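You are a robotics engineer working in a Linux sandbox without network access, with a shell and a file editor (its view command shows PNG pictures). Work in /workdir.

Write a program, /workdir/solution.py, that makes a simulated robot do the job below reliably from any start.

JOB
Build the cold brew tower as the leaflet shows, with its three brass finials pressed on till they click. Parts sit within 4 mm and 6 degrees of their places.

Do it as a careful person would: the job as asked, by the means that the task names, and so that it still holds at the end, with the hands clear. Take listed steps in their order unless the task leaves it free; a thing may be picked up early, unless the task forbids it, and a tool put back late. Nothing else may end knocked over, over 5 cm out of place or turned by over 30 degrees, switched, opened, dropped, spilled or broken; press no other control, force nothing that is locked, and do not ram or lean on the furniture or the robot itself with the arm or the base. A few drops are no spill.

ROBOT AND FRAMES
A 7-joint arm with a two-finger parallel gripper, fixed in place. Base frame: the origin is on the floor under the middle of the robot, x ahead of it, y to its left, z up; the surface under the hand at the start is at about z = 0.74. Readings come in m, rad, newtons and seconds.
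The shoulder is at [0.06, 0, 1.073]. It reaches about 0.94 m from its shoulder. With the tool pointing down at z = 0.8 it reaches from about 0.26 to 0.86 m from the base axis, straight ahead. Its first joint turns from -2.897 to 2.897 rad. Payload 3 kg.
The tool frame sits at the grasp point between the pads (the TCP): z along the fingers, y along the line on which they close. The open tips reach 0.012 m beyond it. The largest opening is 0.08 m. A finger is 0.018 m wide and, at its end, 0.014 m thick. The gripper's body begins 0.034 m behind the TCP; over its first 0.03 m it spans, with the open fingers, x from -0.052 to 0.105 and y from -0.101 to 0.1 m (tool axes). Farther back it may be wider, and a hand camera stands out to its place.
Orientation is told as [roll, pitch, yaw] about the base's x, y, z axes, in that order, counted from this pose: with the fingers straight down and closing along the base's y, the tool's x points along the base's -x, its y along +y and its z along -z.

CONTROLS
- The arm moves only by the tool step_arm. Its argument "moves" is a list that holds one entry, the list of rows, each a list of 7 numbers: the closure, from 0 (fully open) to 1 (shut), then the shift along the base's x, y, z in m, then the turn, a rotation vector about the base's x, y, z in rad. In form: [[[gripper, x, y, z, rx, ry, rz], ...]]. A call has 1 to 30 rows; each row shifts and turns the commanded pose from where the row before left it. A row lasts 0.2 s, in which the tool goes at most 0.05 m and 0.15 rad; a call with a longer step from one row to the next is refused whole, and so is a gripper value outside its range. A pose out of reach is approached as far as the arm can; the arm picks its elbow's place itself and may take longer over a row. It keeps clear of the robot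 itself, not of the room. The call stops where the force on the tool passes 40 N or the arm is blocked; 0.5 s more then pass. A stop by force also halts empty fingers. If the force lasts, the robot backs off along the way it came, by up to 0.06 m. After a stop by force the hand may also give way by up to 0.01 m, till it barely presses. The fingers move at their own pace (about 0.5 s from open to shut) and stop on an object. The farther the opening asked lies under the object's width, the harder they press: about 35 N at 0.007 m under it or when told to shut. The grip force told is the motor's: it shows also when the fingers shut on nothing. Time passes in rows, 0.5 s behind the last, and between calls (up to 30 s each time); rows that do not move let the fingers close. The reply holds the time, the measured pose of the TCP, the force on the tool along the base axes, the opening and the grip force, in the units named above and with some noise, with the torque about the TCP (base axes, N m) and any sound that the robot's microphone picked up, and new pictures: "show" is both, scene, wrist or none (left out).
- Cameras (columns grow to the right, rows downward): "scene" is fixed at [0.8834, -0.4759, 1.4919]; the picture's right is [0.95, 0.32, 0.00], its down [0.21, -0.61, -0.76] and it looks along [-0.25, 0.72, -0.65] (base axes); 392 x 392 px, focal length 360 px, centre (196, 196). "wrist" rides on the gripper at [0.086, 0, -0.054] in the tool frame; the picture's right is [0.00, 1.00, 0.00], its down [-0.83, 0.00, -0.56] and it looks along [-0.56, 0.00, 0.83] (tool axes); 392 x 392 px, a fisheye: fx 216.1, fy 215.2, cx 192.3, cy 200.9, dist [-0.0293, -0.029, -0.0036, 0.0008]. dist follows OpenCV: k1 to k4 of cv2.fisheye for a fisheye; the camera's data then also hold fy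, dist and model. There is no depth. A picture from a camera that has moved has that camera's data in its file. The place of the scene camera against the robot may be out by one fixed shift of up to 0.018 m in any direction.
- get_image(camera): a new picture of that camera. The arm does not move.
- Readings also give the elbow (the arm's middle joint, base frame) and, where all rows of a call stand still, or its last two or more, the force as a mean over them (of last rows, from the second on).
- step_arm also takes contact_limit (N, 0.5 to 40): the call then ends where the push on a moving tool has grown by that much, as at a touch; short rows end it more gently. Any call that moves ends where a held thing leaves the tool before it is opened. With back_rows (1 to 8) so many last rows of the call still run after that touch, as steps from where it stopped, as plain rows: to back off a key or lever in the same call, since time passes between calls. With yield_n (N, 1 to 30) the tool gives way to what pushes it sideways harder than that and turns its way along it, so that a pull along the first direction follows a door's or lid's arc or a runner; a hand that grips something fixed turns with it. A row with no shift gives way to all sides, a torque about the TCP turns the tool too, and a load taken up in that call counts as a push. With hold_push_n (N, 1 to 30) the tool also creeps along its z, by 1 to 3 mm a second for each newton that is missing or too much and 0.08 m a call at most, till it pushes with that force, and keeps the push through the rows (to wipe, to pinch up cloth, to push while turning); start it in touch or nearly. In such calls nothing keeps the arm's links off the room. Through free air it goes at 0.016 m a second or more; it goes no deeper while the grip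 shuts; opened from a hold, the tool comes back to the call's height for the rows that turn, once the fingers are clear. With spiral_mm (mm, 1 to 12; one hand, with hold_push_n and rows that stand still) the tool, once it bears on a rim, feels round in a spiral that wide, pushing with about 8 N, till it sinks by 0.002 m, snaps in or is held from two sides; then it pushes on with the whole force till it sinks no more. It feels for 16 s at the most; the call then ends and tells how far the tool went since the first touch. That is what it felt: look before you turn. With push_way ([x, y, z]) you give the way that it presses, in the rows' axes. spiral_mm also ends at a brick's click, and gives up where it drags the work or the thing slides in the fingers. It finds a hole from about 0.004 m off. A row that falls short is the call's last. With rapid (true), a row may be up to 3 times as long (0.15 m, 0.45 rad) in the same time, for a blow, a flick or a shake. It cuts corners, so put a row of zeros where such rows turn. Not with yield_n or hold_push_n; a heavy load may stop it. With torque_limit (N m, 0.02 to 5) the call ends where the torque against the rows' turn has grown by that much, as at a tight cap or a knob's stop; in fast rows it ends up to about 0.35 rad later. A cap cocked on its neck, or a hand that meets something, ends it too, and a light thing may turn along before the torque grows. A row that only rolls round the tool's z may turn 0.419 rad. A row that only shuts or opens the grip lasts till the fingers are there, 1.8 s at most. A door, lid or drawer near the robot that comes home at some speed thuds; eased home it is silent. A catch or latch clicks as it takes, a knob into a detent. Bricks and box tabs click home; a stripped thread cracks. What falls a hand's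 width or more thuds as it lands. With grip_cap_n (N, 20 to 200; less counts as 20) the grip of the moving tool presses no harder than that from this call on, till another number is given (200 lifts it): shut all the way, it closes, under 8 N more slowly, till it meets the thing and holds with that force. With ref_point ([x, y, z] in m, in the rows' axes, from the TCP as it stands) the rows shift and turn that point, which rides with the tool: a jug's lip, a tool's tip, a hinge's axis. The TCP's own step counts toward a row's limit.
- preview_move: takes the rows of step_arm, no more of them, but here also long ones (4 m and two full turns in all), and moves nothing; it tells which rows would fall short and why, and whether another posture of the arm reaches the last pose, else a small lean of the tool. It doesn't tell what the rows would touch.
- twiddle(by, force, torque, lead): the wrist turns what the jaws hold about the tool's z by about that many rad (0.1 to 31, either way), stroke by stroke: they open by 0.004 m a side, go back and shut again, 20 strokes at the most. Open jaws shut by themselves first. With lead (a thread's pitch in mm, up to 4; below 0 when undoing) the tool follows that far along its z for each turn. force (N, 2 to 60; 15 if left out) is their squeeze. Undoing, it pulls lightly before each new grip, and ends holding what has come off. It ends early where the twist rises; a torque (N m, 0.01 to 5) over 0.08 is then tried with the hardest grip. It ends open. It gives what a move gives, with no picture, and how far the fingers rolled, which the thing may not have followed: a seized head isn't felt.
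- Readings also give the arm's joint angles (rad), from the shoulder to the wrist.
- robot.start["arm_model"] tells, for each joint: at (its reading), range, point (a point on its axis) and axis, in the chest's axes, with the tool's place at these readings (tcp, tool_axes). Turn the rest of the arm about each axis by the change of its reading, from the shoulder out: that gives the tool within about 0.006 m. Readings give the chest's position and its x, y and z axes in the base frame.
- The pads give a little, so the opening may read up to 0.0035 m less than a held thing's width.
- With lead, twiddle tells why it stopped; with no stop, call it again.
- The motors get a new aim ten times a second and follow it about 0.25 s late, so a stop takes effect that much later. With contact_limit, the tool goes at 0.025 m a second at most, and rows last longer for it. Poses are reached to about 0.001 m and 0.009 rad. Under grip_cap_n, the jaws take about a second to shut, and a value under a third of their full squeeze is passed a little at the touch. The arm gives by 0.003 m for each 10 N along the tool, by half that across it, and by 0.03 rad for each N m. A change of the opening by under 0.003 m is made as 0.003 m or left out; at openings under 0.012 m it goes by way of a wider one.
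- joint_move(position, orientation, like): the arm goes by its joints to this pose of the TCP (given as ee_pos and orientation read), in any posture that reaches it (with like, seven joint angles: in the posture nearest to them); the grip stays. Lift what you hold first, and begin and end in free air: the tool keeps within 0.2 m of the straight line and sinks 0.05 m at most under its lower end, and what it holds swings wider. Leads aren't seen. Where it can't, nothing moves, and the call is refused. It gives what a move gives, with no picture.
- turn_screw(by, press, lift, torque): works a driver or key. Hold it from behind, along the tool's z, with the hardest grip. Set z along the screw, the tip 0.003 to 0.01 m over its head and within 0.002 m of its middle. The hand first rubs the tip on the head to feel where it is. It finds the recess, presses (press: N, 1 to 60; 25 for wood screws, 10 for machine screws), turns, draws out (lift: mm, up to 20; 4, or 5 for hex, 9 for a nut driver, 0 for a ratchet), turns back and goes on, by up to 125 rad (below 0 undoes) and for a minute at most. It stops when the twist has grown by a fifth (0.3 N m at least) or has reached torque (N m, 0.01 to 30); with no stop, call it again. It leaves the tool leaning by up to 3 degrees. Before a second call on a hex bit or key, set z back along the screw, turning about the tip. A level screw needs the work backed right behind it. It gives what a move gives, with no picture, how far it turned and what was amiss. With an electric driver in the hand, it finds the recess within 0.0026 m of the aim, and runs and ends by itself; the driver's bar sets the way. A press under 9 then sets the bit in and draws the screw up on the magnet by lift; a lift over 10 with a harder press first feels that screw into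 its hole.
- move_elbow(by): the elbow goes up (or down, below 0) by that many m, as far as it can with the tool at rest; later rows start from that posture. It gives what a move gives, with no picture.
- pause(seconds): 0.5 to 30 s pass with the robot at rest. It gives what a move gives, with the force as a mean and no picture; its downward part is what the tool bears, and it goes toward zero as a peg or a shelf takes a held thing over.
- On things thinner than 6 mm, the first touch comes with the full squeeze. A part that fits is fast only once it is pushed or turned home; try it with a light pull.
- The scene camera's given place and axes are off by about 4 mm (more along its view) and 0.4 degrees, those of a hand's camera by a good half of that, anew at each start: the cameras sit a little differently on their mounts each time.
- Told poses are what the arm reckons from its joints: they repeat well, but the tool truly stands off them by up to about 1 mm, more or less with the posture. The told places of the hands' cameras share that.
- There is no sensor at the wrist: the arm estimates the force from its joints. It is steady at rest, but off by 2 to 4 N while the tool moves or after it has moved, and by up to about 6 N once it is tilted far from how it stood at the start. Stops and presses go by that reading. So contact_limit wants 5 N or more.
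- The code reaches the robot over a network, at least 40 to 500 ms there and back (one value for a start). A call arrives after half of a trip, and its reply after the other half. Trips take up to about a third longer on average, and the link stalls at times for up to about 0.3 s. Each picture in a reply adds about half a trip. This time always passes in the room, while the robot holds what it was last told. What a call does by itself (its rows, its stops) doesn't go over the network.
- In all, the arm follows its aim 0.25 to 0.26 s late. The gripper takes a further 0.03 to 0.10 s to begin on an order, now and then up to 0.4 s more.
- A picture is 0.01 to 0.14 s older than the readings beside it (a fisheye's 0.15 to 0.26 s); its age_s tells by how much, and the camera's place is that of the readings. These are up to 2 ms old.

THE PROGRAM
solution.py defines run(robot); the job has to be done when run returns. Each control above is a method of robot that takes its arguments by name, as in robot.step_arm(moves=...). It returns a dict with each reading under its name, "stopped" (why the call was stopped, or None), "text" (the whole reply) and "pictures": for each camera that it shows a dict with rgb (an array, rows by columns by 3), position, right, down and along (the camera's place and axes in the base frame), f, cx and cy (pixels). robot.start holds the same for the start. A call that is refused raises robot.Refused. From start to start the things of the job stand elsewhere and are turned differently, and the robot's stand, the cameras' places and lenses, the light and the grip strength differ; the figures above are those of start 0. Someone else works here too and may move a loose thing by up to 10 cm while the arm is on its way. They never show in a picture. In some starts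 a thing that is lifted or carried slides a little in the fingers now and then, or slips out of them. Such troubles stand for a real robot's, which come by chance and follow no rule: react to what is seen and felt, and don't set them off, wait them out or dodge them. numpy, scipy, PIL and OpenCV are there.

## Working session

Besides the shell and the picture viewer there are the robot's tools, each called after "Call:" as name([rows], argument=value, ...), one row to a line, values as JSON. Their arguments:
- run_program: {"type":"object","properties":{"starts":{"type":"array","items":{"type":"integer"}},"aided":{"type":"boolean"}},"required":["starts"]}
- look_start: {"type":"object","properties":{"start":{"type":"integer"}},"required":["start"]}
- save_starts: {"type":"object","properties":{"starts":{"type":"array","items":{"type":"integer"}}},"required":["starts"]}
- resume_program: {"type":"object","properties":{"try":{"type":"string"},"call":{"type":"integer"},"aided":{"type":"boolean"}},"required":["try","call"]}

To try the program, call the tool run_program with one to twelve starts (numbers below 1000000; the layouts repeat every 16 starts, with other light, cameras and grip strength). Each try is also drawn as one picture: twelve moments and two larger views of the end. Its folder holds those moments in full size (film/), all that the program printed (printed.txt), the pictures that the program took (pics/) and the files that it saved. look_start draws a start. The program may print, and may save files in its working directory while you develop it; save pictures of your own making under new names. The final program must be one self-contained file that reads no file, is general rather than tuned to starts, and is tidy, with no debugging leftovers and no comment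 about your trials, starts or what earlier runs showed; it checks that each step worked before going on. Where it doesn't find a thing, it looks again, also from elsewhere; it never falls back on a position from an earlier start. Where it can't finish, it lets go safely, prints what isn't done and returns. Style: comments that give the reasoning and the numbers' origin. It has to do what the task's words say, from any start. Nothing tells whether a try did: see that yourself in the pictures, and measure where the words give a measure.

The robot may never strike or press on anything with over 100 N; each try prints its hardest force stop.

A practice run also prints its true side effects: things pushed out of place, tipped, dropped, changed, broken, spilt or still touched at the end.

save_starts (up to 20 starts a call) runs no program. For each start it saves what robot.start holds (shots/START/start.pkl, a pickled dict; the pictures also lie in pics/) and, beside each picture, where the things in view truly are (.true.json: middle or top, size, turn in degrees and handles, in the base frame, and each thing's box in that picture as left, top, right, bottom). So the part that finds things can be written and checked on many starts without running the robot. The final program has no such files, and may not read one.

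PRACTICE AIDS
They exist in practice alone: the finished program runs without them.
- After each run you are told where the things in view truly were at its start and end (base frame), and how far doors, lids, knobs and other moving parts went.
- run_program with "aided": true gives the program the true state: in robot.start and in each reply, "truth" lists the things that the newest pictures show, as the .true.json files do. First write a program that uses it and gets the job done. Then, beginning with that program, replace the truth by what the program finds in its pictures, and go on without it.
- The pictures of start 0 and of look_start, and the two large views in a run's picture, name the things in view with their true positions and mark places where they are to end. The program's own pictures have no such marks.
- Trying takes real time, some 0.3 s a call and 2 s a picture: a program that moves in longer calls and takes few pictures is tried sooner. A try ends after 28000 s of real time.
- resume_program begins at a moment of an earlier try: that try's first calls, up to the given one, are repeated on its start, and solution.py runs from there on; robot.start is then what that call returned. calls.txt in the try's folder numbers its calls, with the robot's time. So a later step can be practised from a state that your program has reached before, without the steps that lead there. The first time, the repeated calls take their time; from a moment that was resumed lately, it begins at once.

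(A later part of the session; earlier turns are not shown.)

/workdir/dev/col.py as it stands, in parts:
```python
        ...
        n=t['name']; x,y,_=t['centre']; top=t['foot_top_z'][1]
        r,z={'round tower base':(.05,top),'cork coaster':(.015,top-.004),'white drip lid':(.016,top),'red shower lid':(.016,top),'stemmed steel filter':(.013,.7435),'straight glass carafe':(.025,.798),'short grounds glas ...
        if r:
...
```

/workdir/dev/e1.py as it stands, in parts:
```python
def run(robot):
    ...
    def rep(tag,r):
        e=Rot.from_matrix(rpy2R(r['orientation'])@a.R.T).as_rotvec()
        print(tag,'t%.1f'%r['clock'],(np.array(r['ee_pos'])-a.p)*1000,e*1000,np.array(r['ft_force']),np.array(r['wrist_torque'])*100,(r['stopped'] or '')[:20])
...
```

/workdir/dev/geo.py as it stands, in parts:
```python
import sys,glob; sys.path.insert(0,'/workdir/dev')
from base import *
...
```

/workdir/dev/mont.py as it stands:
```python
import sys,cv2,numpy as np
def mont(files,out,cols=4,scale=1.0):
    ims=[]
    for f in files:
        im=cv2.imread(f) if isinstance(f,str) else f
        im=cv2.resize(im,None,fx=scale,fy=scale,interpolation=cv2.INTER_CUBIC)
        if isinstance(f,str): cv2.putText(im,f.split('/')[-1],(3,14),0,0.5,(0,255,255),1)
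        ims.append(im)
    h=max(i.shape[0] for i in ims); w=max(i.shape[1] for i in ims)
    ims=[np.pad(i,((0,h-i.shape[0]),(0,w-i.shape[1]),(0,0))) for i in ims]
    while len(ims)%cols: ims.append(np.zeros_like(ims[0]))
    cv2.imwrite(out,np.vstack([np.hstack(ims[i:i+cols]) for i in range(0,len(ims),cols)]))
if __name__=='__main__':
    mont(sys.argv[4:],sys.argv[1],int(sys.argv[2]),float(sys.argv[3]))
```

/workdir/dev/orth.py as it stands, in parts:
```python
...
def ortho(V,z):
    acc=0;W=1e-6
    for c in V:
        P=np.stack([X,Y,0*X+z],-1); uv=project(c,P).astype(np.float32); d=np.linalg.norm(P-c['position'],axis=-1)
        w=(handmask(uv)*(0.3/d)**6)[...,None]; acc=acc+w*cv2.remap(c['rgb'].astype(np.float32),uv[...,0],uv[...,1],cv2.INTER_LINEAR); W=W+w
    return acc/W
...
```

View /workdir/v/a.png

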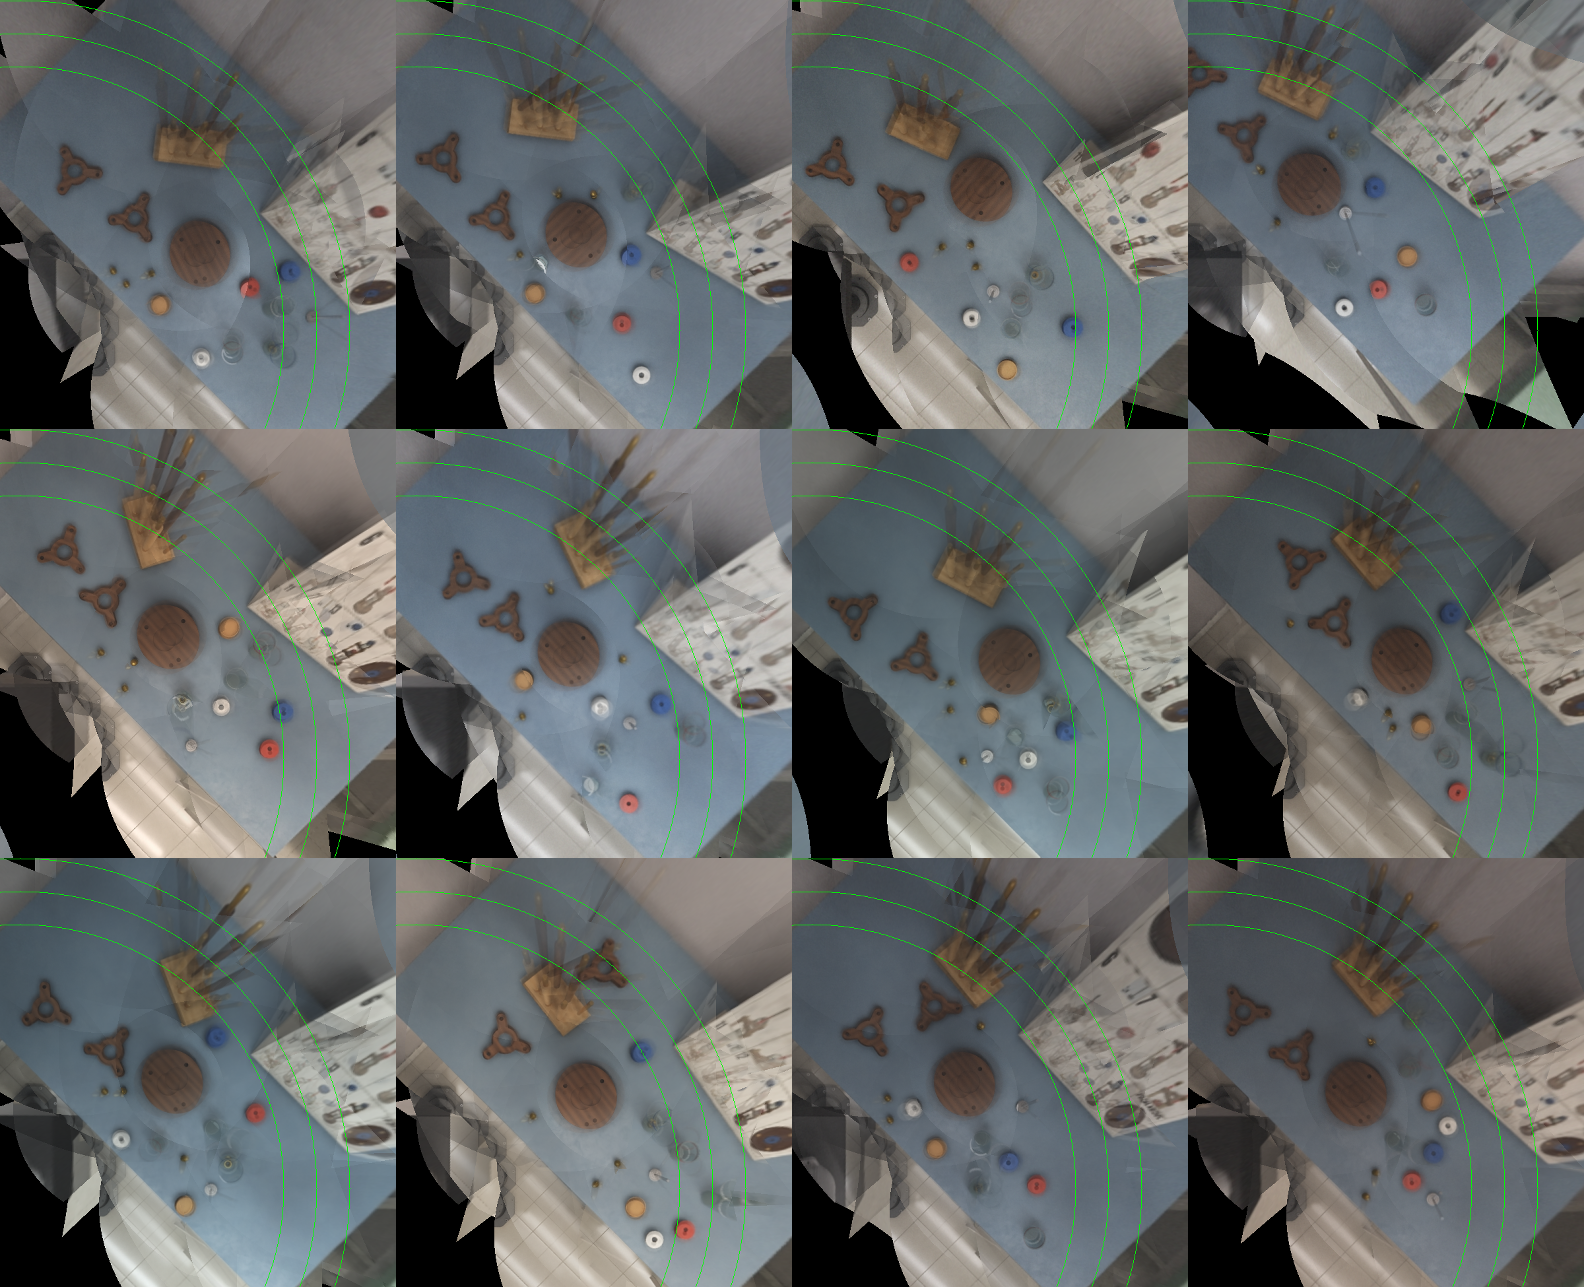

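```bash
cd /workdir; cat > src/a_shapes.py <<'E'
"""Build the cold brew tower in the order of the leaflet.

The wrist camera maps the table and is calibrated on the round base.  Every
part then goes through the same cycle: look, grip, measure it in the hand,
measure its seat, lower it under a force guard, check the depth, let go and
look again.  Lengths are in metres, angles in radians, all in the base frame.
"""
from dataclasses import dataclass, replace

import cv2
import numpy as np
from scipy.spatial.transform import Rotation

TABLE = 0.74                             # height of the table top
SHOULDER = np.array([0.06, 0.0, 1.073])
UP = np.array([0.0, 0.0, 1.0])
THIRDS = np.arange(3) * 2 * np.pi / 3    # the tower has three-fold symmetry


class Trouble(Exception):
    """A step did not work; the text says what was seen or felt."""


def turn(yaw=0.0, pitch=0.0):
    """Rotation by pitch about y, then by yaw about z."""
    c, s, cp, sp = np.cos(yaw), np.sin(yaw), np.cos(pitch), np.sin(pitch)
    return np.array([[c * cp, -s, c * sp], [s * cp, c, s * sp], [-sp, 0, cp]])


def heading(angle):
    angle = np.asarray(angle, float)
    return np.stack([np.cos(angle), np.sin(angle), 0 * angle], -1)


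def wrap(angle, period=2 * np.pi):
    return (angle + period / 2) % period - period / 2


def polar(point):
    """Distance and azimuth of a point from the shoulder's upright axis."""
    dx, dy = point[0] - SHOULDER[0], point[1] - SHOULDER[1]
    return np.hypot(dx, dy), np.arctan2(dy, dx)


def apart(a, b):
    return np.hypot(a[0] - b[0], a[1] - b[1])


# --------------------------------------------------------------------------
# The kit.  Sizes are measured from close wrist pictures of each part and from
# the jaws' opening on it.  A part's frame has its origin under its middle.
# --------------------------------------------------------------------------

SPACING = 0.0015    # between outline points: about 3 px at working distance
PITCH = 0.068       # radius of the circle on which the three posts stand
PIN = 0.005         # radius of pins, tenons and the valve needle
POST = 0.0095       # radius of a post's wooden body


def ring(r, z, x=0.0, y=0.0):
    """Points and tangents of a level circle."""
    angles = np.linspace(0, 2 * np.pi, int(np.clip(2 * np.pi * r / SPACING, 16, 140)), False)
    return heading(angles) * r + [x, y, z], heading(angles + np.pi / 2)


def segment(a, b):
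    a, b = np.array(a, float), np.array(b, float)
    length = np.linalg.norm(b - a)
    count = int(np.clip(length / SPACING, 3, 40))
    along = (np.arange(count)[:, None] + 0.5) / count
    return a + along * (b - a), np.tile((b - a) / length, (count, 1))


@dataclass
class Shape:
    """What a kind of part looks like, what room it takes and how it is held."""
    height: float
    solid: list          # upright cylinders (x, y, r, bottom, top)
    edges: list = ()     # sharp edges, as (points, tangents)
    walls: list = ()     # cylinders (x, y, r, bottom, top) seen by their sides
    domes: list = ()     # half balls (x, y, r, z of the middle)
    width: float = 0.0   # between the pads
    tips: float = 0.0    # height of the fingertips over the part's foot
    clear: bool = False  # glass hides nothing behind it

    def outline(self, eye):
        """Points and tangents of all edges and silhouettes seen from eye."""
        curves = list(self.edges)
        for x, y, r, bottom, top in self.walls:
            toward = np.arctan2(eye[1] - y, eye[0] - x)
            if apart(eye, (x, y)) > 1.3 * r:
                aside = np.arccos(r / apart(eye, (x, y)))
                for side in heading([toward - aside, toward + aside]) * r + [x, y, 0]:
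                    curves.append(segment(side + bottom * UP, side + top * UP))
        for x, y, r, z in self.domes:
            sight = eye - [x, y, z]
            distance = np.linalg.norm(sight)
            axes = np.linalg.svd(sight[None])[2][[1, 2, 0]]
            points, tangents = ring(r * np.sqrt(1 - (r / distance) ** 2), 0)
            points = points @ axes + sight * (r / distance) ** 2
            upper = points[:, 2] > 0
            curves.append((points[upper] + [x, y, z], tangents[upper] @ axes))
        return np.vstack([c[0] for c in curves]), np.vstack([c[1] for c in curves])


def post_shape(tenon, shoulder):
    """A wooden body with a round-ended pin of 24 mm on top."""
    top = shoulder + 0.024
    walls = [(0, 0, POST, tenon, shoulder), (0, 0, PIN, shoulder, top - PIN)]
    return Shape(top, [(0, 0, POST, tenon, shoulder), (0, 0, PIN, 0, top)],
                 [ring(POST, tenon), ring(POST, shoulder)], walls,
                 [(0, 0, PIN, top - PIN)], width=2 * POST, tips=shoulder - 0.018)


def lid_shape(r, hole):
    """A flange of 10 mm on a plug of 6 mm; the fingertips stay on the flange."""
    flange = (0, 0, r, 0.006, 0.016)
    return Shape(0.016, [flange, (0, 0, r - 0.004, 0, 0.006)],
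                 [ring(r, 0.016), ring(r, 0.006), ring(hole, 0.016)], [flange],
                 width=2 * r, tips=0.0068)


def glass_shape(r, height, foot):
    """A glass with a coloured band 4 mm wide, 8 to 16 mm under its rim."""
    band = height - (0.010 if foot else 0.014)
    return Shape(height, [(0, 0, r, foot, height), (0, 0, r - 0.006, 0, foot)],
                 [ring(r, band - 0.002), ring(r, band + 0.002)], [(0, 0, r, foot, height)],
                 width=2 * r, tips=height - 0.022, clear=True)


def shelf_shape():
    """A ring with three arms 30 mm wide, each with a hole for a pin."""
    top, outer, half = 0.012, 0.0405, 0.015
    edges, solid = [ring(0.023, top)], [(0, 0, outer, 0, top)]
    rim, rim_tangents = ring(outer, top)
    bare = np.abs(wrap(np.arctan2(rim[:, 1], rim[:, 0]), THIRDS[1])) > 0.45
    edges.append((rim[bare], rim_tangents[bare]))
    for way, across in zip(heading(THIRDS), heading(THIRDS + np.pi / 2)):
        end, end_tangents = ring(half, top, *way[:2] * PITCH)
        beyond = end @ way > PITCH
        edges += [ring(0.0058, top, *way[:2] * PITCH), (end[beyond], end_tangents[beyond])]
        for side in (-half * across + top * UP, half * across + top * UP):
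            edges.append(segment(side + outer * way, side + PITCH * way))
        solid += [(*way[:2] * r, half, 0, top) for r in (0.043, 0.055, PITCH)]
    return Shape(top, solid, edges, width=2 * half, tips=0.002)


# Places in the rack's frame: walnut posts and needle in one row at 50 mm,
# beech posts in a second row between them.  z is each part's foot.
RACK_PLACES = ([("walnut post", (x, 0.025, 0.008)) for x in (0.025, -0.025, -0.075)]
               + [("beech post", (x, -0.025, 0.024)) for x in (0.05, 0.0, -0.05)]
               + [("needle", (0.075, 0.025, 0.006))])
RACK_CORNERS = np.array([[x * 0.1, y * 0.05, 0.024] for x, y in ((1, 1), (-1, 1), (-1, -1), (1, -1))])

SHAPES = {
    "base": Shape(0.026, [(0, 0, 0.09, 0, 0.026)],
                  [ring(0.09, 0.026), ring(0.03, 0.026)]
                  + [ring(0.0053, 0.026, *way[:2] * PITCH) for way in heading(THIRDS)]),
    "rack": Shape(0.024, [(x, y, 0.03, 0, 0.024) for x in (-0.08, -0.04, 0, 0.04, 0.08)
                          for y in (-0.028, 0.028)],
                  [segment(RACK_CORNERS[i - 1], RACK_CORNERS[i]) for i in range(4)]),
    "walnut post": post_shape(0.016, 0.138),
    "beech post": post_shape(0.0, 0.098),
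    "needle": Shape(0.105, [(0, 0, PIN, 0, 0.105)], [ring(PIN, 0.105), ring(PIN, 0.0)],
                    [(0, 0, PIN, 0, 0.105)], width=2 * PIN, tips=0.083),
    "coaster": Shape(0.016, [(0, 0, 0.029, 0, 0.016)],
                     [ring(0.029, 0.016), ring(0.026, 0.016), ring(0.029, 0.0)],
                     [(0, 0, 0.029, 0, 0.016)], width=0.058, tips=0.006),
    "carafe": glass_shape(0.025, 0.072, 0.0),
    "grounds glass": glass_shape(0.027, 0.056, 0.018),
    "water glass": glass_shape(0.029, 0.075, 0.018),
    "white lid": lid_shape(0.025, 0.008),
    "red lid": lid_shape(0.027, 0.0062),
    "blue lid": lid_shape(0.029, 0.0062),
    "filter": Shape(0.080, [(0, 0, 0.0185, 0, 0.0035), (0, 0, 0.004, 0, 0.080)],
                    [ring(0.0185, 0.0035), ring(0.004, 0.080)], [(0, 0, 0.004, 0.004, 0.080)],
                    width=0.008, tips=0.058),
    "finial": Shape(0.024, [(0, 0, 0.010, 0, 0.013), (0, 0, 0.007, 0, 0.0235)], [ring(0.010, 0.0)],
                    [(0, 0, 0.010, 0, 0.013)], [(0, 0, 0.0095, 0.014)], width=0.020, tips=0.002),
    "shelf": shelf_shape(),
}


@dataclass(eq=False)
class Part:
    """One thing on the table and where it is believed to be."""
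    kind: str
    at: np.ndarray
    axes: np.ndarray
    built: bool = False

    @property
    def shape(self):
        return SHAPES[self.kind]

    @property
    def yaw(self):
        return np.arctan2(self.axes[1, 0], self.axes[0, 0])

    @property
    def lean(self):
        return np.arccos(min(self.axes[2, 2], 1.0))

    def point(self, local):
        return self.at + np.asarray(local, float) @ self.axes.T

    def cylinders(self):
        """The room it takes, as rows (x, y, r, bottom, top) in the base frame."""
        solid = np.array(self.shape.solid, float)
        middles = self.point(np.c_[solid[:, :2], solid[:, 3:].mean(1)])
        half = (solid[:, 4] - solid[:, 3]) / 2
        return np.c_[middles[:, :2], solid[:, 2], middles[:, 2] - half, middles[:, 2] + half]


def standing(kind, xy, yaw=0.0, z=TABLE):
    return Part(kind, np.array([xy[0], xy[1], z]), turn(yaw))


def cylinders_of(parts):
    return np.vstack([part.cylinders() for part in parts] + [np.zeros((0, 5))])

E
cat > src/b_view.py <<'E'

# --------------------------------------------------------------------------
# Pictures, and fitting the outline of a part to their edges.
# --------------------------------------------------------------------------

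FINGERS_DOWN = np.diag([-1.0, 1.0, -1.0])    # tool axes at orientation [0, 0, 0]


def tool_axes(reply):
    return Rotation.from_euler("xyz", reply["orientation"]).as_matrix() @ FINGERS_DOWN


def box_corners(x, y, z):
    return np.array([[a, b, c] for a in x for b in y for c in z])


class View:
    """A picture with its camera.  mount corrects the told camera: a shift and a
    turn in the camera's own axes, and a relative change of the focal length."""

    def __init__(self, reply, camera, mount):
        self.picture = picture = reply["pictures"][camera]
        left, _, right = np.linalg.svd([picture["right"], picture["down"], picture["along"]])
        self.told_axes = left @ right
        self.rgb = np.asarray(picture["rgb"], np.float32)
        self.remount(mount)
        rows, columns = np.indices(self.rgb.shape[:2])
        self.free = np.ones(rows.shape, np.uint8)
        self.free[:3] = self.free[-3:] = self.free[:, :3] = self.free[:, -3:] = 0
        if camera == "wrist":
            self.mask_hand(reply, columns - picture["cx"], rows - picture["cy"])

    def remount(self, mount):
        self.eye = self.picture["position"] + mount[:3] @ self.told_axes
        self.axes = Rotation.from_rotvec(mount[3:6]).as_matrix() @ self.told_axes
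        self.focal = (1 + mount[6]) * np.array([self.picture["f"], self.picture.get("fy", self.picture["f"])])

    def mask_hand(self, reply, du, dv):
        """Blank the lens's black rim, the gripper's body and the two fingers."""
        self.free[(np.hypot(du, dv) > 195) | (dv > 144 - 0.0022 * du ** 2)] = 0
        inner = reply["opening"] / 2
        for side in (-1, 1):
            pad = box_corners((-0.011, 0.011), (inner, inner + 0.018), (-0.010, 0.014))
            root = box_corners((-0.013, 0.013), (inner + 0.008, inner + 0.036), (-0.036,))
            corners = np.vstack([pad, root]) * [1, side, 1] @ tool_axes(reply).T + reply["ee_pos"]
            cv2.fillConvexPoly(self.free, cv2.convexHull(self.project(corners).round().astype(np.int32)), 0)

    def project(self, points):
        local = (points - self.eye) @ self.axes.T
        off = np.hypot(local[..., 0], local[..., 1]) + 1e-12
        angle = np.minimum(np.arctan2(off, local[..., 2]), 1.5)
        if self.picture.get("model") == "fisheye":
            radius = angle * np.polyval([*self.picture["dist"][::-1], 1], angle ** 2)
        else:
            radius = np.tan(angle)
        centre = [self.picture["cx"], self.picture["cy"]]
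        return centre + self.focal * local[..., :2] * (radius / off)[..., None]

    def shows(self, uv):
        return sample(self.free, uv, cv2.INTER_NEAREST) > 0

    def edge_near(self, uv, normal, reach):
        """Offset along each normal to the best colour step, and its strength."""
        steps = np.arange(-reach - 1, reach + 1.01, 0.5)
        line = uv[:, None] + steps[:, None] * normal[:, None]
        tangent = normal[:, None, ::-1] * [1, -1]
        profile = np.mean([sample(self.rgb, line + k * tangent) for k in (-2, -1, 0, 1, 2)], 0)
        slope = np.linalg.norm(profile[:, 2:] - profile[:, :-2], axis=2)
        before, here, after = slope[:, :-2], slope[:, 1:-1], slope[:, 2:]
        peaks = here * (here >= before) * (here >= after)
        best = np.arange(len(uv)), (peaks * np.exp(-0.5 * (steps[2:-2] / reach) ** 2)).argmax(1)
        bend = np.minimum(before - 2 * here + after, -1e-6)[best]
        refine = np.clip(0.25 * (before - after)[best] / bend, -0.5, 0.5)
        return steps[2:-2][best[1]] + refine, peaks[best]


def sample(image, uv, how=cv2.INTER_LINEAR):
    """The image's values at pixel positions given as one or two axes of points."""
    grid = np.asarray(uv, np.float32)
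    values = cv2.remap(image, grid if grid.ndim == 3 else grid[None], None, how)
    return values if grid.ndim == 3 else values[0]


def hidden(points, eye, cylinders):
    """Which points lie behind one of the upright cylinders, seen from eye."""
    x, y, r, bottom, top = cylinders.T[:, :, None]
    way = eye - points
    # The stretch of each sight line that runs at the cylinder's height, kept
    # 0.3 mm inside it so that a cylinder does not hide its own outline.
    rise = np.where(np.abs(way[:, 2]) < 1e-6, 1e-6, way[:, 2])
    ends = (np.stack([bottom + 3e-4, top - 3e-4]) - points[:, 2]) / rise
    first, last = np.maximum(ends.min(0), 0), np.minimum(ends.max(0), 1)
    dx, dy = points[:, 0] - x, points[:, 1] - y
    nearest = np.clip(-(dx * way[:, 0] + dy * way[:, 1]) / (way[:, 0] ** 2 + way[:, 1] ** 2 + 1e-12), first, last)
    return ((first < last) & (np.hypot(dx + nearest * way[:, 0], dy + nearest * way[:, 1]) < r - 3e-4)).any(0)


def visible_outline(view, part, others):
    """Outline points of the part that the view shows, in the part's frame, and
    their normals in the picture."""
    eye = (view.eye - part.at) @ part.axes
    points, tangents = part.shape.outline(eye)
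    uv = view.project(part.point(points))
    along = view.project(part.point(points + 1e-4 * tangents)) - uv
    normals = along[:, ::-1] * [1, -1] / (np.linalg.norm(along, axis=1, keepdims=True) + 1e-12)
    seen = view.shows(uv)
    seen &= ~hidden(part.point(points), view.eye, cylinders_of(o for o in others if not o.shape.clear))
    if not part.shape.clear:
        seen &= ~hidden(points, eye, np.array(part.shape.solid, float))
    return points[seen], normals[seen]


def nudged(part, change, frame, pivot):
    """The part shifted and turned about pivot; change is told in frame's axes."""
    rotation = Rotation.from_rotvec(frame @ change[3:6]).as_matrix()
    return replace(part, at=pivot + rotation @ (part.at - pivot) + frame @ change[:3], axes=rotation @ part.axes)


def fit_edges(views, others, apply, start, spread, reaches):
    """Robust Gauss-Newton fit of an outline to the edges of some views.

    apply(values) gives the part for the unknowns; spread is how far each may
    be from zero.  Returns the values and the share of the outline that lies
    on an edge."""
    values, free = np.array(start, float), np.flatnonzero(spread)
    support = 0.0
    for reach in reaches:
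        part, found = apply(values), []
        for view in views:
            points, normals = visible_outline(view, part, others)
            if len(points):
                uv = view.project(part.point(points))
                offset, strength = view.edge_near(uv, normals, reach)
                found.append((view, points, normals, uv + offset[:, None] * normals, strength))
        if sum(len(f[1]) for f in found) < 12:
            return values, 0.0

        def misses(trial):
            moved = apply(trial)
            return np.concatenate([((view.project(moved.point(points)) - edge) * normals).sum(1)
                                   for view, points, normals, edge, _ in found])

        strength = np.concatenate([f[4] for f in found])
        trust = strength ** 2 / (strength ** 2 + 6.0 ** 2)    # grain alone makes steps of about 3 levels
        miss = misses(values)
        slopes = np.stack([(misses(values + 1e-5 * np.eye(len(values))[i]) - miss) / 1e-5 for i in free], 1)
        step = np.zeros(len(free))
        for _ in range(6):
            weight = trust / (1 + ((miss + slopes @ step) / (0.2 * reach)) ** 2)
            normal = slopes.T @ (slopes * weight[:, None]) + np.diag(spread[free] ** -2)
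            step = -np.linalg.solve(normal, slopes.T @ (weight * miss) + values[free] / spread[free] ** 2)
        values[free] += step
        support = np.mean((np.abs(miss + slopes @ step) < 0.8) * trust)
    return values, support


def edge_scores(view, points, normals, hypotheses):
    """How strongly the picture changes across the outline, for each of many
    placings of it; hypotheses maps the points to (placings, points, 3)."""
    smooth = cv2.GaussianBlur(view.rgb, (0, 0), 1.0)
    uv = view.project(hypotheses(points))
    slope = np.linalg.norm(sample(smooth, uv + normals) - sample(smooth, uv - normals), axis=2)
    return (slope / (slope + 12.0)).sum(1)    # saturates, so that one strong edge cannot win alone


def measure(views, part, others, spread, search=(), frame=np.eye(3), pivot=None):
    """Find the part near where it is believed to be.

    spread holds the likely errors of its shift and turn in frame's axes (0 for
    none); search lists (index, values) to be tried in all combinations first.
    Returns the corrected part and the share of its outline that was found."""
    pivot = part.at if pivot is None else pivot
    spread, start = np.array(spread, float), np.zeros(6)
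    if search:
        grid = np.zeros((np.prod([len(values) for _, values in search]), 6))
        grid[:, [i for i, _ in search]] = np.stack(np.meshgrid(*[v for _, v in search]), -1).reshape(len(grid), -1)
        rotations = Rotation.from_rotvec(grid[:, 3:] @ frame.T).as_matrix().transpose(0, 2, 1)
        shifts = pivot + grid[:, None, :3] @ frame.T
        score = np.zeros(len(grid))
        for view in views:
            points, normals = visible_outline(view, part, others)
            if len(points):
                score += edge_scores(view, points, normals, lambda p: (part.point(p) - pivot) @ rotations + shifts)
        start = grid[score.argmax()]
    values, support = fit_edges(views, others, lambda v: nudged(part, v, frame, pivot), start, spread,
                                (3, 2, 2, 1.5, 1.5))
    return nudged(part, values, frame, pivot), support


def span(reach, step):
    return np.arange(-reach, reach + step / 2, step)


def calibrate(views, base, others):
    """Fit the wrist camera's mount and the base's place to views of the base."""
    def apply(values):
        for view in views:
            view.remount(values[6:])
        return nudged(base, values, np.eye(3), base.at)

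    # The mount is told to be off by some 2.5 mm and 0.25 degrees.
    spread = np.array([0.01, 0.01, 0, 0, 0, 0.1] + [0.003] * 3 + [0.005] * 3 + [0.002])
    values, support = fit_edges(views, others, apply, np.zeros(13), spread, (9, 8, 6, 4, 3, 2, 2, 1.5, 1.5))
    return values[6:], apply(values), support

E
cat > dev/ld.py <<'E'
import sys,glob,json,os,pickle; sys.path.insert(0,'/workdir'); sys.path.insert(0,'/workdir/dev')
import numpy as np, cv2
from mont import mont
np.set_printoptions(suppress=True,precision=2,linewidth=170)
src=''.join(open(f).read() for f in sorted(glob.glob('/workdir/src/*.py')))
open('/tmp/sol_all.py','w').write(src); sys.path.insert(0,'/tmp')
from sol_all import *
import sol_all as S
CT=np.array([0.086,0,-0.054]); CA=np.array([[0,1,0],[-.8266,0,-.5628],[-.5628,0,.8266]])
def loadreply(path,opening=0.08):
    c=json.load(open(path.replace('.png','.json'))); c['rgb']=cv2.imread(path)[...,::-1].copy()
    cam='wrist' if 'wrist' in path else 'scene'
    R=np.array([c['right'],c['down'],c['along']]).T@CA; u,_,vt=np.linalg.svd(R); R=u@vt
    return {'pictures':{cam:c},'ee_pos':np.array(c['position'])-R@CT,'orientation':Rotation.from_matrix(R@FINGERS_DOWN).as_euler('xyz'),'opening':opening}
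def loadview(path,mount=np.zeros(7),opening=0.08):
    return View(loadreply(path,opening),'wrist' if 'wrist' in path else 'scene',mount)
def overlay(view,parts,others=(),scale=3,box=None,mask=False,gain=1.0):
    im=(view.rgb[...,::-1]*gain).clip(0,255)
    if mask: im=im*(0.6+0.4*view.free[...,None])
    im=cv2.resize(im.astype(np.uint8),None,fx=scale,fy=scale,interpolation=cv2.INTER_CUBIC); U=[]
    for k,p in enumerate(parts):
        pts,_=visible_outline(view,p,[o for o in others if o is not p]); uv=view.project(p.point(pts)); U.append(uv)
        for q in uv: cv2.circle(im,(int((q[0]+.5)*scale*8-4),int((q[1]+.5)*scale*8-4)),5,[(0,255,0),(0,255,255),(255,0,255)][k%3],-1,cv2.LINE_AA,3)
    if box:
        uv=np.vstack(U); m=np.clip((uv.min(0)+uv.max(0))/2 if len(uv) else np.array([196,196]),box/2,392-box/2); a=((m-box/2)*scale).astype(int); im=im[a[1]:a[1]+int(box*scale),a[0]:a[0]+int(box*scale)]
    return im
NAMES={'round tower base':'base','long walnut post':'walnut post','short beech post':'beech post','three-armed shelf':'shelf','cork coaster':'coaster','straight glass carafe':'carafe','white drip lid':'white lid','short grounds glass':'grounds glass','stemmed steel filter':'filter','red shower lid':'red lid','tall water glass':'water glass'}
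E
cat > dev/t1.py <<'E'
from ld import *
import time
for d in sorted(glob.glob('runs/009*')):
    t=json.load(open(d+'/log.json'))['truth'][0]; b=standing('base',np.array(t['centre'][:2])+[.004,-.003],np.radians(t['yaw']+92))
    V=[loadview(f) for f in sorted(glob.glob(f'{d}/pics/*wrist.png'))][1:]
    V=[v for v in V if np.linalg.norm(v.eye-b.at)<0.40 and v.shows(v.project(b.point([[0,0,.026]])))[0]]
    t0=time.time(); m,b2,s=calibrate(V,b,[])
    print(d[-7:],len(V),m*1000,np.load(d+'/mount.npy')*1000,(b2.at[:2]-t['centre'][:2])*1000,round(s,2),round(time.time()-t0,1))
    np.save(d+'/mount7.npy',m)
    print('   ',[np.round((measure([v],b2,[],[.01,.01,0,0,0,.1])[0].at-b2.at)[:2]*1000,1).tolist() for v in V])
P='runs/008_start14/pics/'
mont([overlay(loadview(P+f,opening=o),[],mask=True,scale=1,gain=1.4) for f,o in (('014_wrist.png',.04),('020_wrist.png',.018),('064_wrist.png',.057),('121_wrist.png',0))]+[overlay(loadview('runs/005_start4/pics/016_wrist.png'),[],mask=True,scale=1)],'v/a.png',5,0.8)
E
python3 dev/t1.py
```

```text
start16 6 [-0.2   1.3  -4.91  5.99 -7.68  1.1   1.04] [-0.5   1.5  -3.84  4.63 -8.99  1.26] [0.35 0.47] 0.72 0.1
    [[2.4, -0.1], [-0.3, -0.3], [0.1, 0.0], [-0.0, 0.1], [0.1, -0.1], [-0.1, 0.0]]
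start17 8 [-0.28  0.09 -1.35  2.77 -2.16 -3.2  -0.29] [-0.83 -0.09 -1.3   3.72 -4.81 -2.6 ] [-0.77 -1.37] 0.75 0.1
    [[0.7, 0.2], [0.2, 0.1], [-0.2, 0.4], [-0.0, 0.1], [-0.4, 0.4], [-0.0, -0.1], [0.6, 0.2], [-0.1, -0.3]]
start19 7 [-0.41  0.71 -4.51  3.56 -1.59  5.51  1.53] [-0.41  0.97 -3.37  1.81 -1.54  5.79] [-1.06 -0.73] 0.78 0.1
    [[0.2, -0.0], [-0.0, 0.5], [-0.6, 0.7], [0.0, -0.2], [-0.1, -0.0], [1.2, 0.2], [-0.1, -0.1]]
start21 8 [-0.33 -2.16 -1.24  6.07 -4.96 -6.88  0.58] [-0.43 -2.25 -0.73  6.39 -5.08 -7.22] [-0.64  0.72] 0.66 0.1
    [[0.4, -0.2], [2.1, 0.2], [-0.0, 0.1], [-0.1, -0.4], [0.3, -0.0], [-0.3, 0.2], [0.4, -0.3], [-0.2, 0.1]]
start22 6 [-2.26  0.1   1.76  0.57 -3.37 -1.84 -1.57] [-2.4   0.1   1.51  0.44 -3.7  -2.3 ] [ 0.29 -0.17] 0.83 0.1
    [[-0.0, -0.4], [0.1, -0.1], [0.5, -0.2], [-0.2, 0.1], [0.1, -0.0], [-0.0, 0.1]]
start23 8 [-0.52  4.   -1.46  4.05 -6.8  -2.47  2.36] [-1.16  3.79 -0.78  5.22 -9.62 -3.03] [-0.54 -0.05] 0.65 0.1
    [[1.3, 0.1], [0.3, -0.6], [0.8, 1.3], [-0.2, -0.2], [0.2, -0.0], [-0.2, 0.1], [0.4, 0.2], [-0.1, -0.1]]
start24 7 [-2.81  1.46  0.37  3.73 -3.51 -1.74 -1.29] [-3.03  1.43 -0.11  3.95 -4.53 -2.12] [ 1.85 -0.11] 0.76 0.1
    [[-0.7, 0.2], [0.1, -0.5], [-0.4, 0.3], [-0.5, -0.2], [0.0, 0.2], [0.1, 0.3], [0.2, -0.1]]
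start25 7 [ 2.12  0.43 -1.56  5.65 -2.63 -3.39 -0.1 ] [ 2.3   0.47 -1.01  5.17 -1.49 -3.84] [-0.45 -0.26] 0.68 0.1
    [[-1.1, 4.8], [-0.1, 0.2], [0.4, -0.2], [-0.3, 0.2], [0.1, -0.0], [0.1, 0.0], [-0.0, -0.1]]
start26 8 [ 3.21  0.06 -2.96  0.1   4.77  4.29  0.99] [ 0.67  0.1  -2.17 -0.11 -3.94 -2.33] [-0.12  0.03] 0.66 0.1
    [[0.7, 0.8], [0.4, -0.1], [-0.2, 0.2], [-0.2, -0.4], [-0.2, -0.0], [-1.1, 1.7], [0.1, 0.1], [0.0, -0.0]]
start27 6 [-0.79  3.72  1.56  6.19  1.66 -3.68  1.32] [-0.72  3.5   2.33  6.75  2.29 -4.5 ] [ 0.95 -0.41] 0.83 0.1
    [[0.0, 0.3], [-0.3, -0.2], [0.2, -0.3], [-0.0, 0.1], [0.2, -0.0], [-0.0, 0.1]]
start28 8 [ 1.5   1.28 -7.35  5.86 -0.31 -5.57 -0.94] [ 1.08  1.37 -7.16  5.22 -1.54 -7.89] [-1.76  0.35] 0.72 0.1
    [[-0.1, -0.4], [0.0, -0.1], [-0.1, 0.3], [-0.0, -0.4], [0.1, -0.8], [-0.1, 0.2], [-0.0, -0.0], [0.1, 0.1]]
start29 8 [ 0.15  1.14 -2.04  1.79 -6.49 -0.85 -0.26] [ 0.12  1.29 -1.73  1.11 -6.81 -0.5 ] [0.57 1.64] 0.63 0.1
    [[0.1, -0.0], [0.5, 0.4], [0.2, 0.3], [-0.6, -0.4], [-0.1, -0.0], [-0.1, 0.1], [0.6, 0.0], [-0.1, -0.1]]
```

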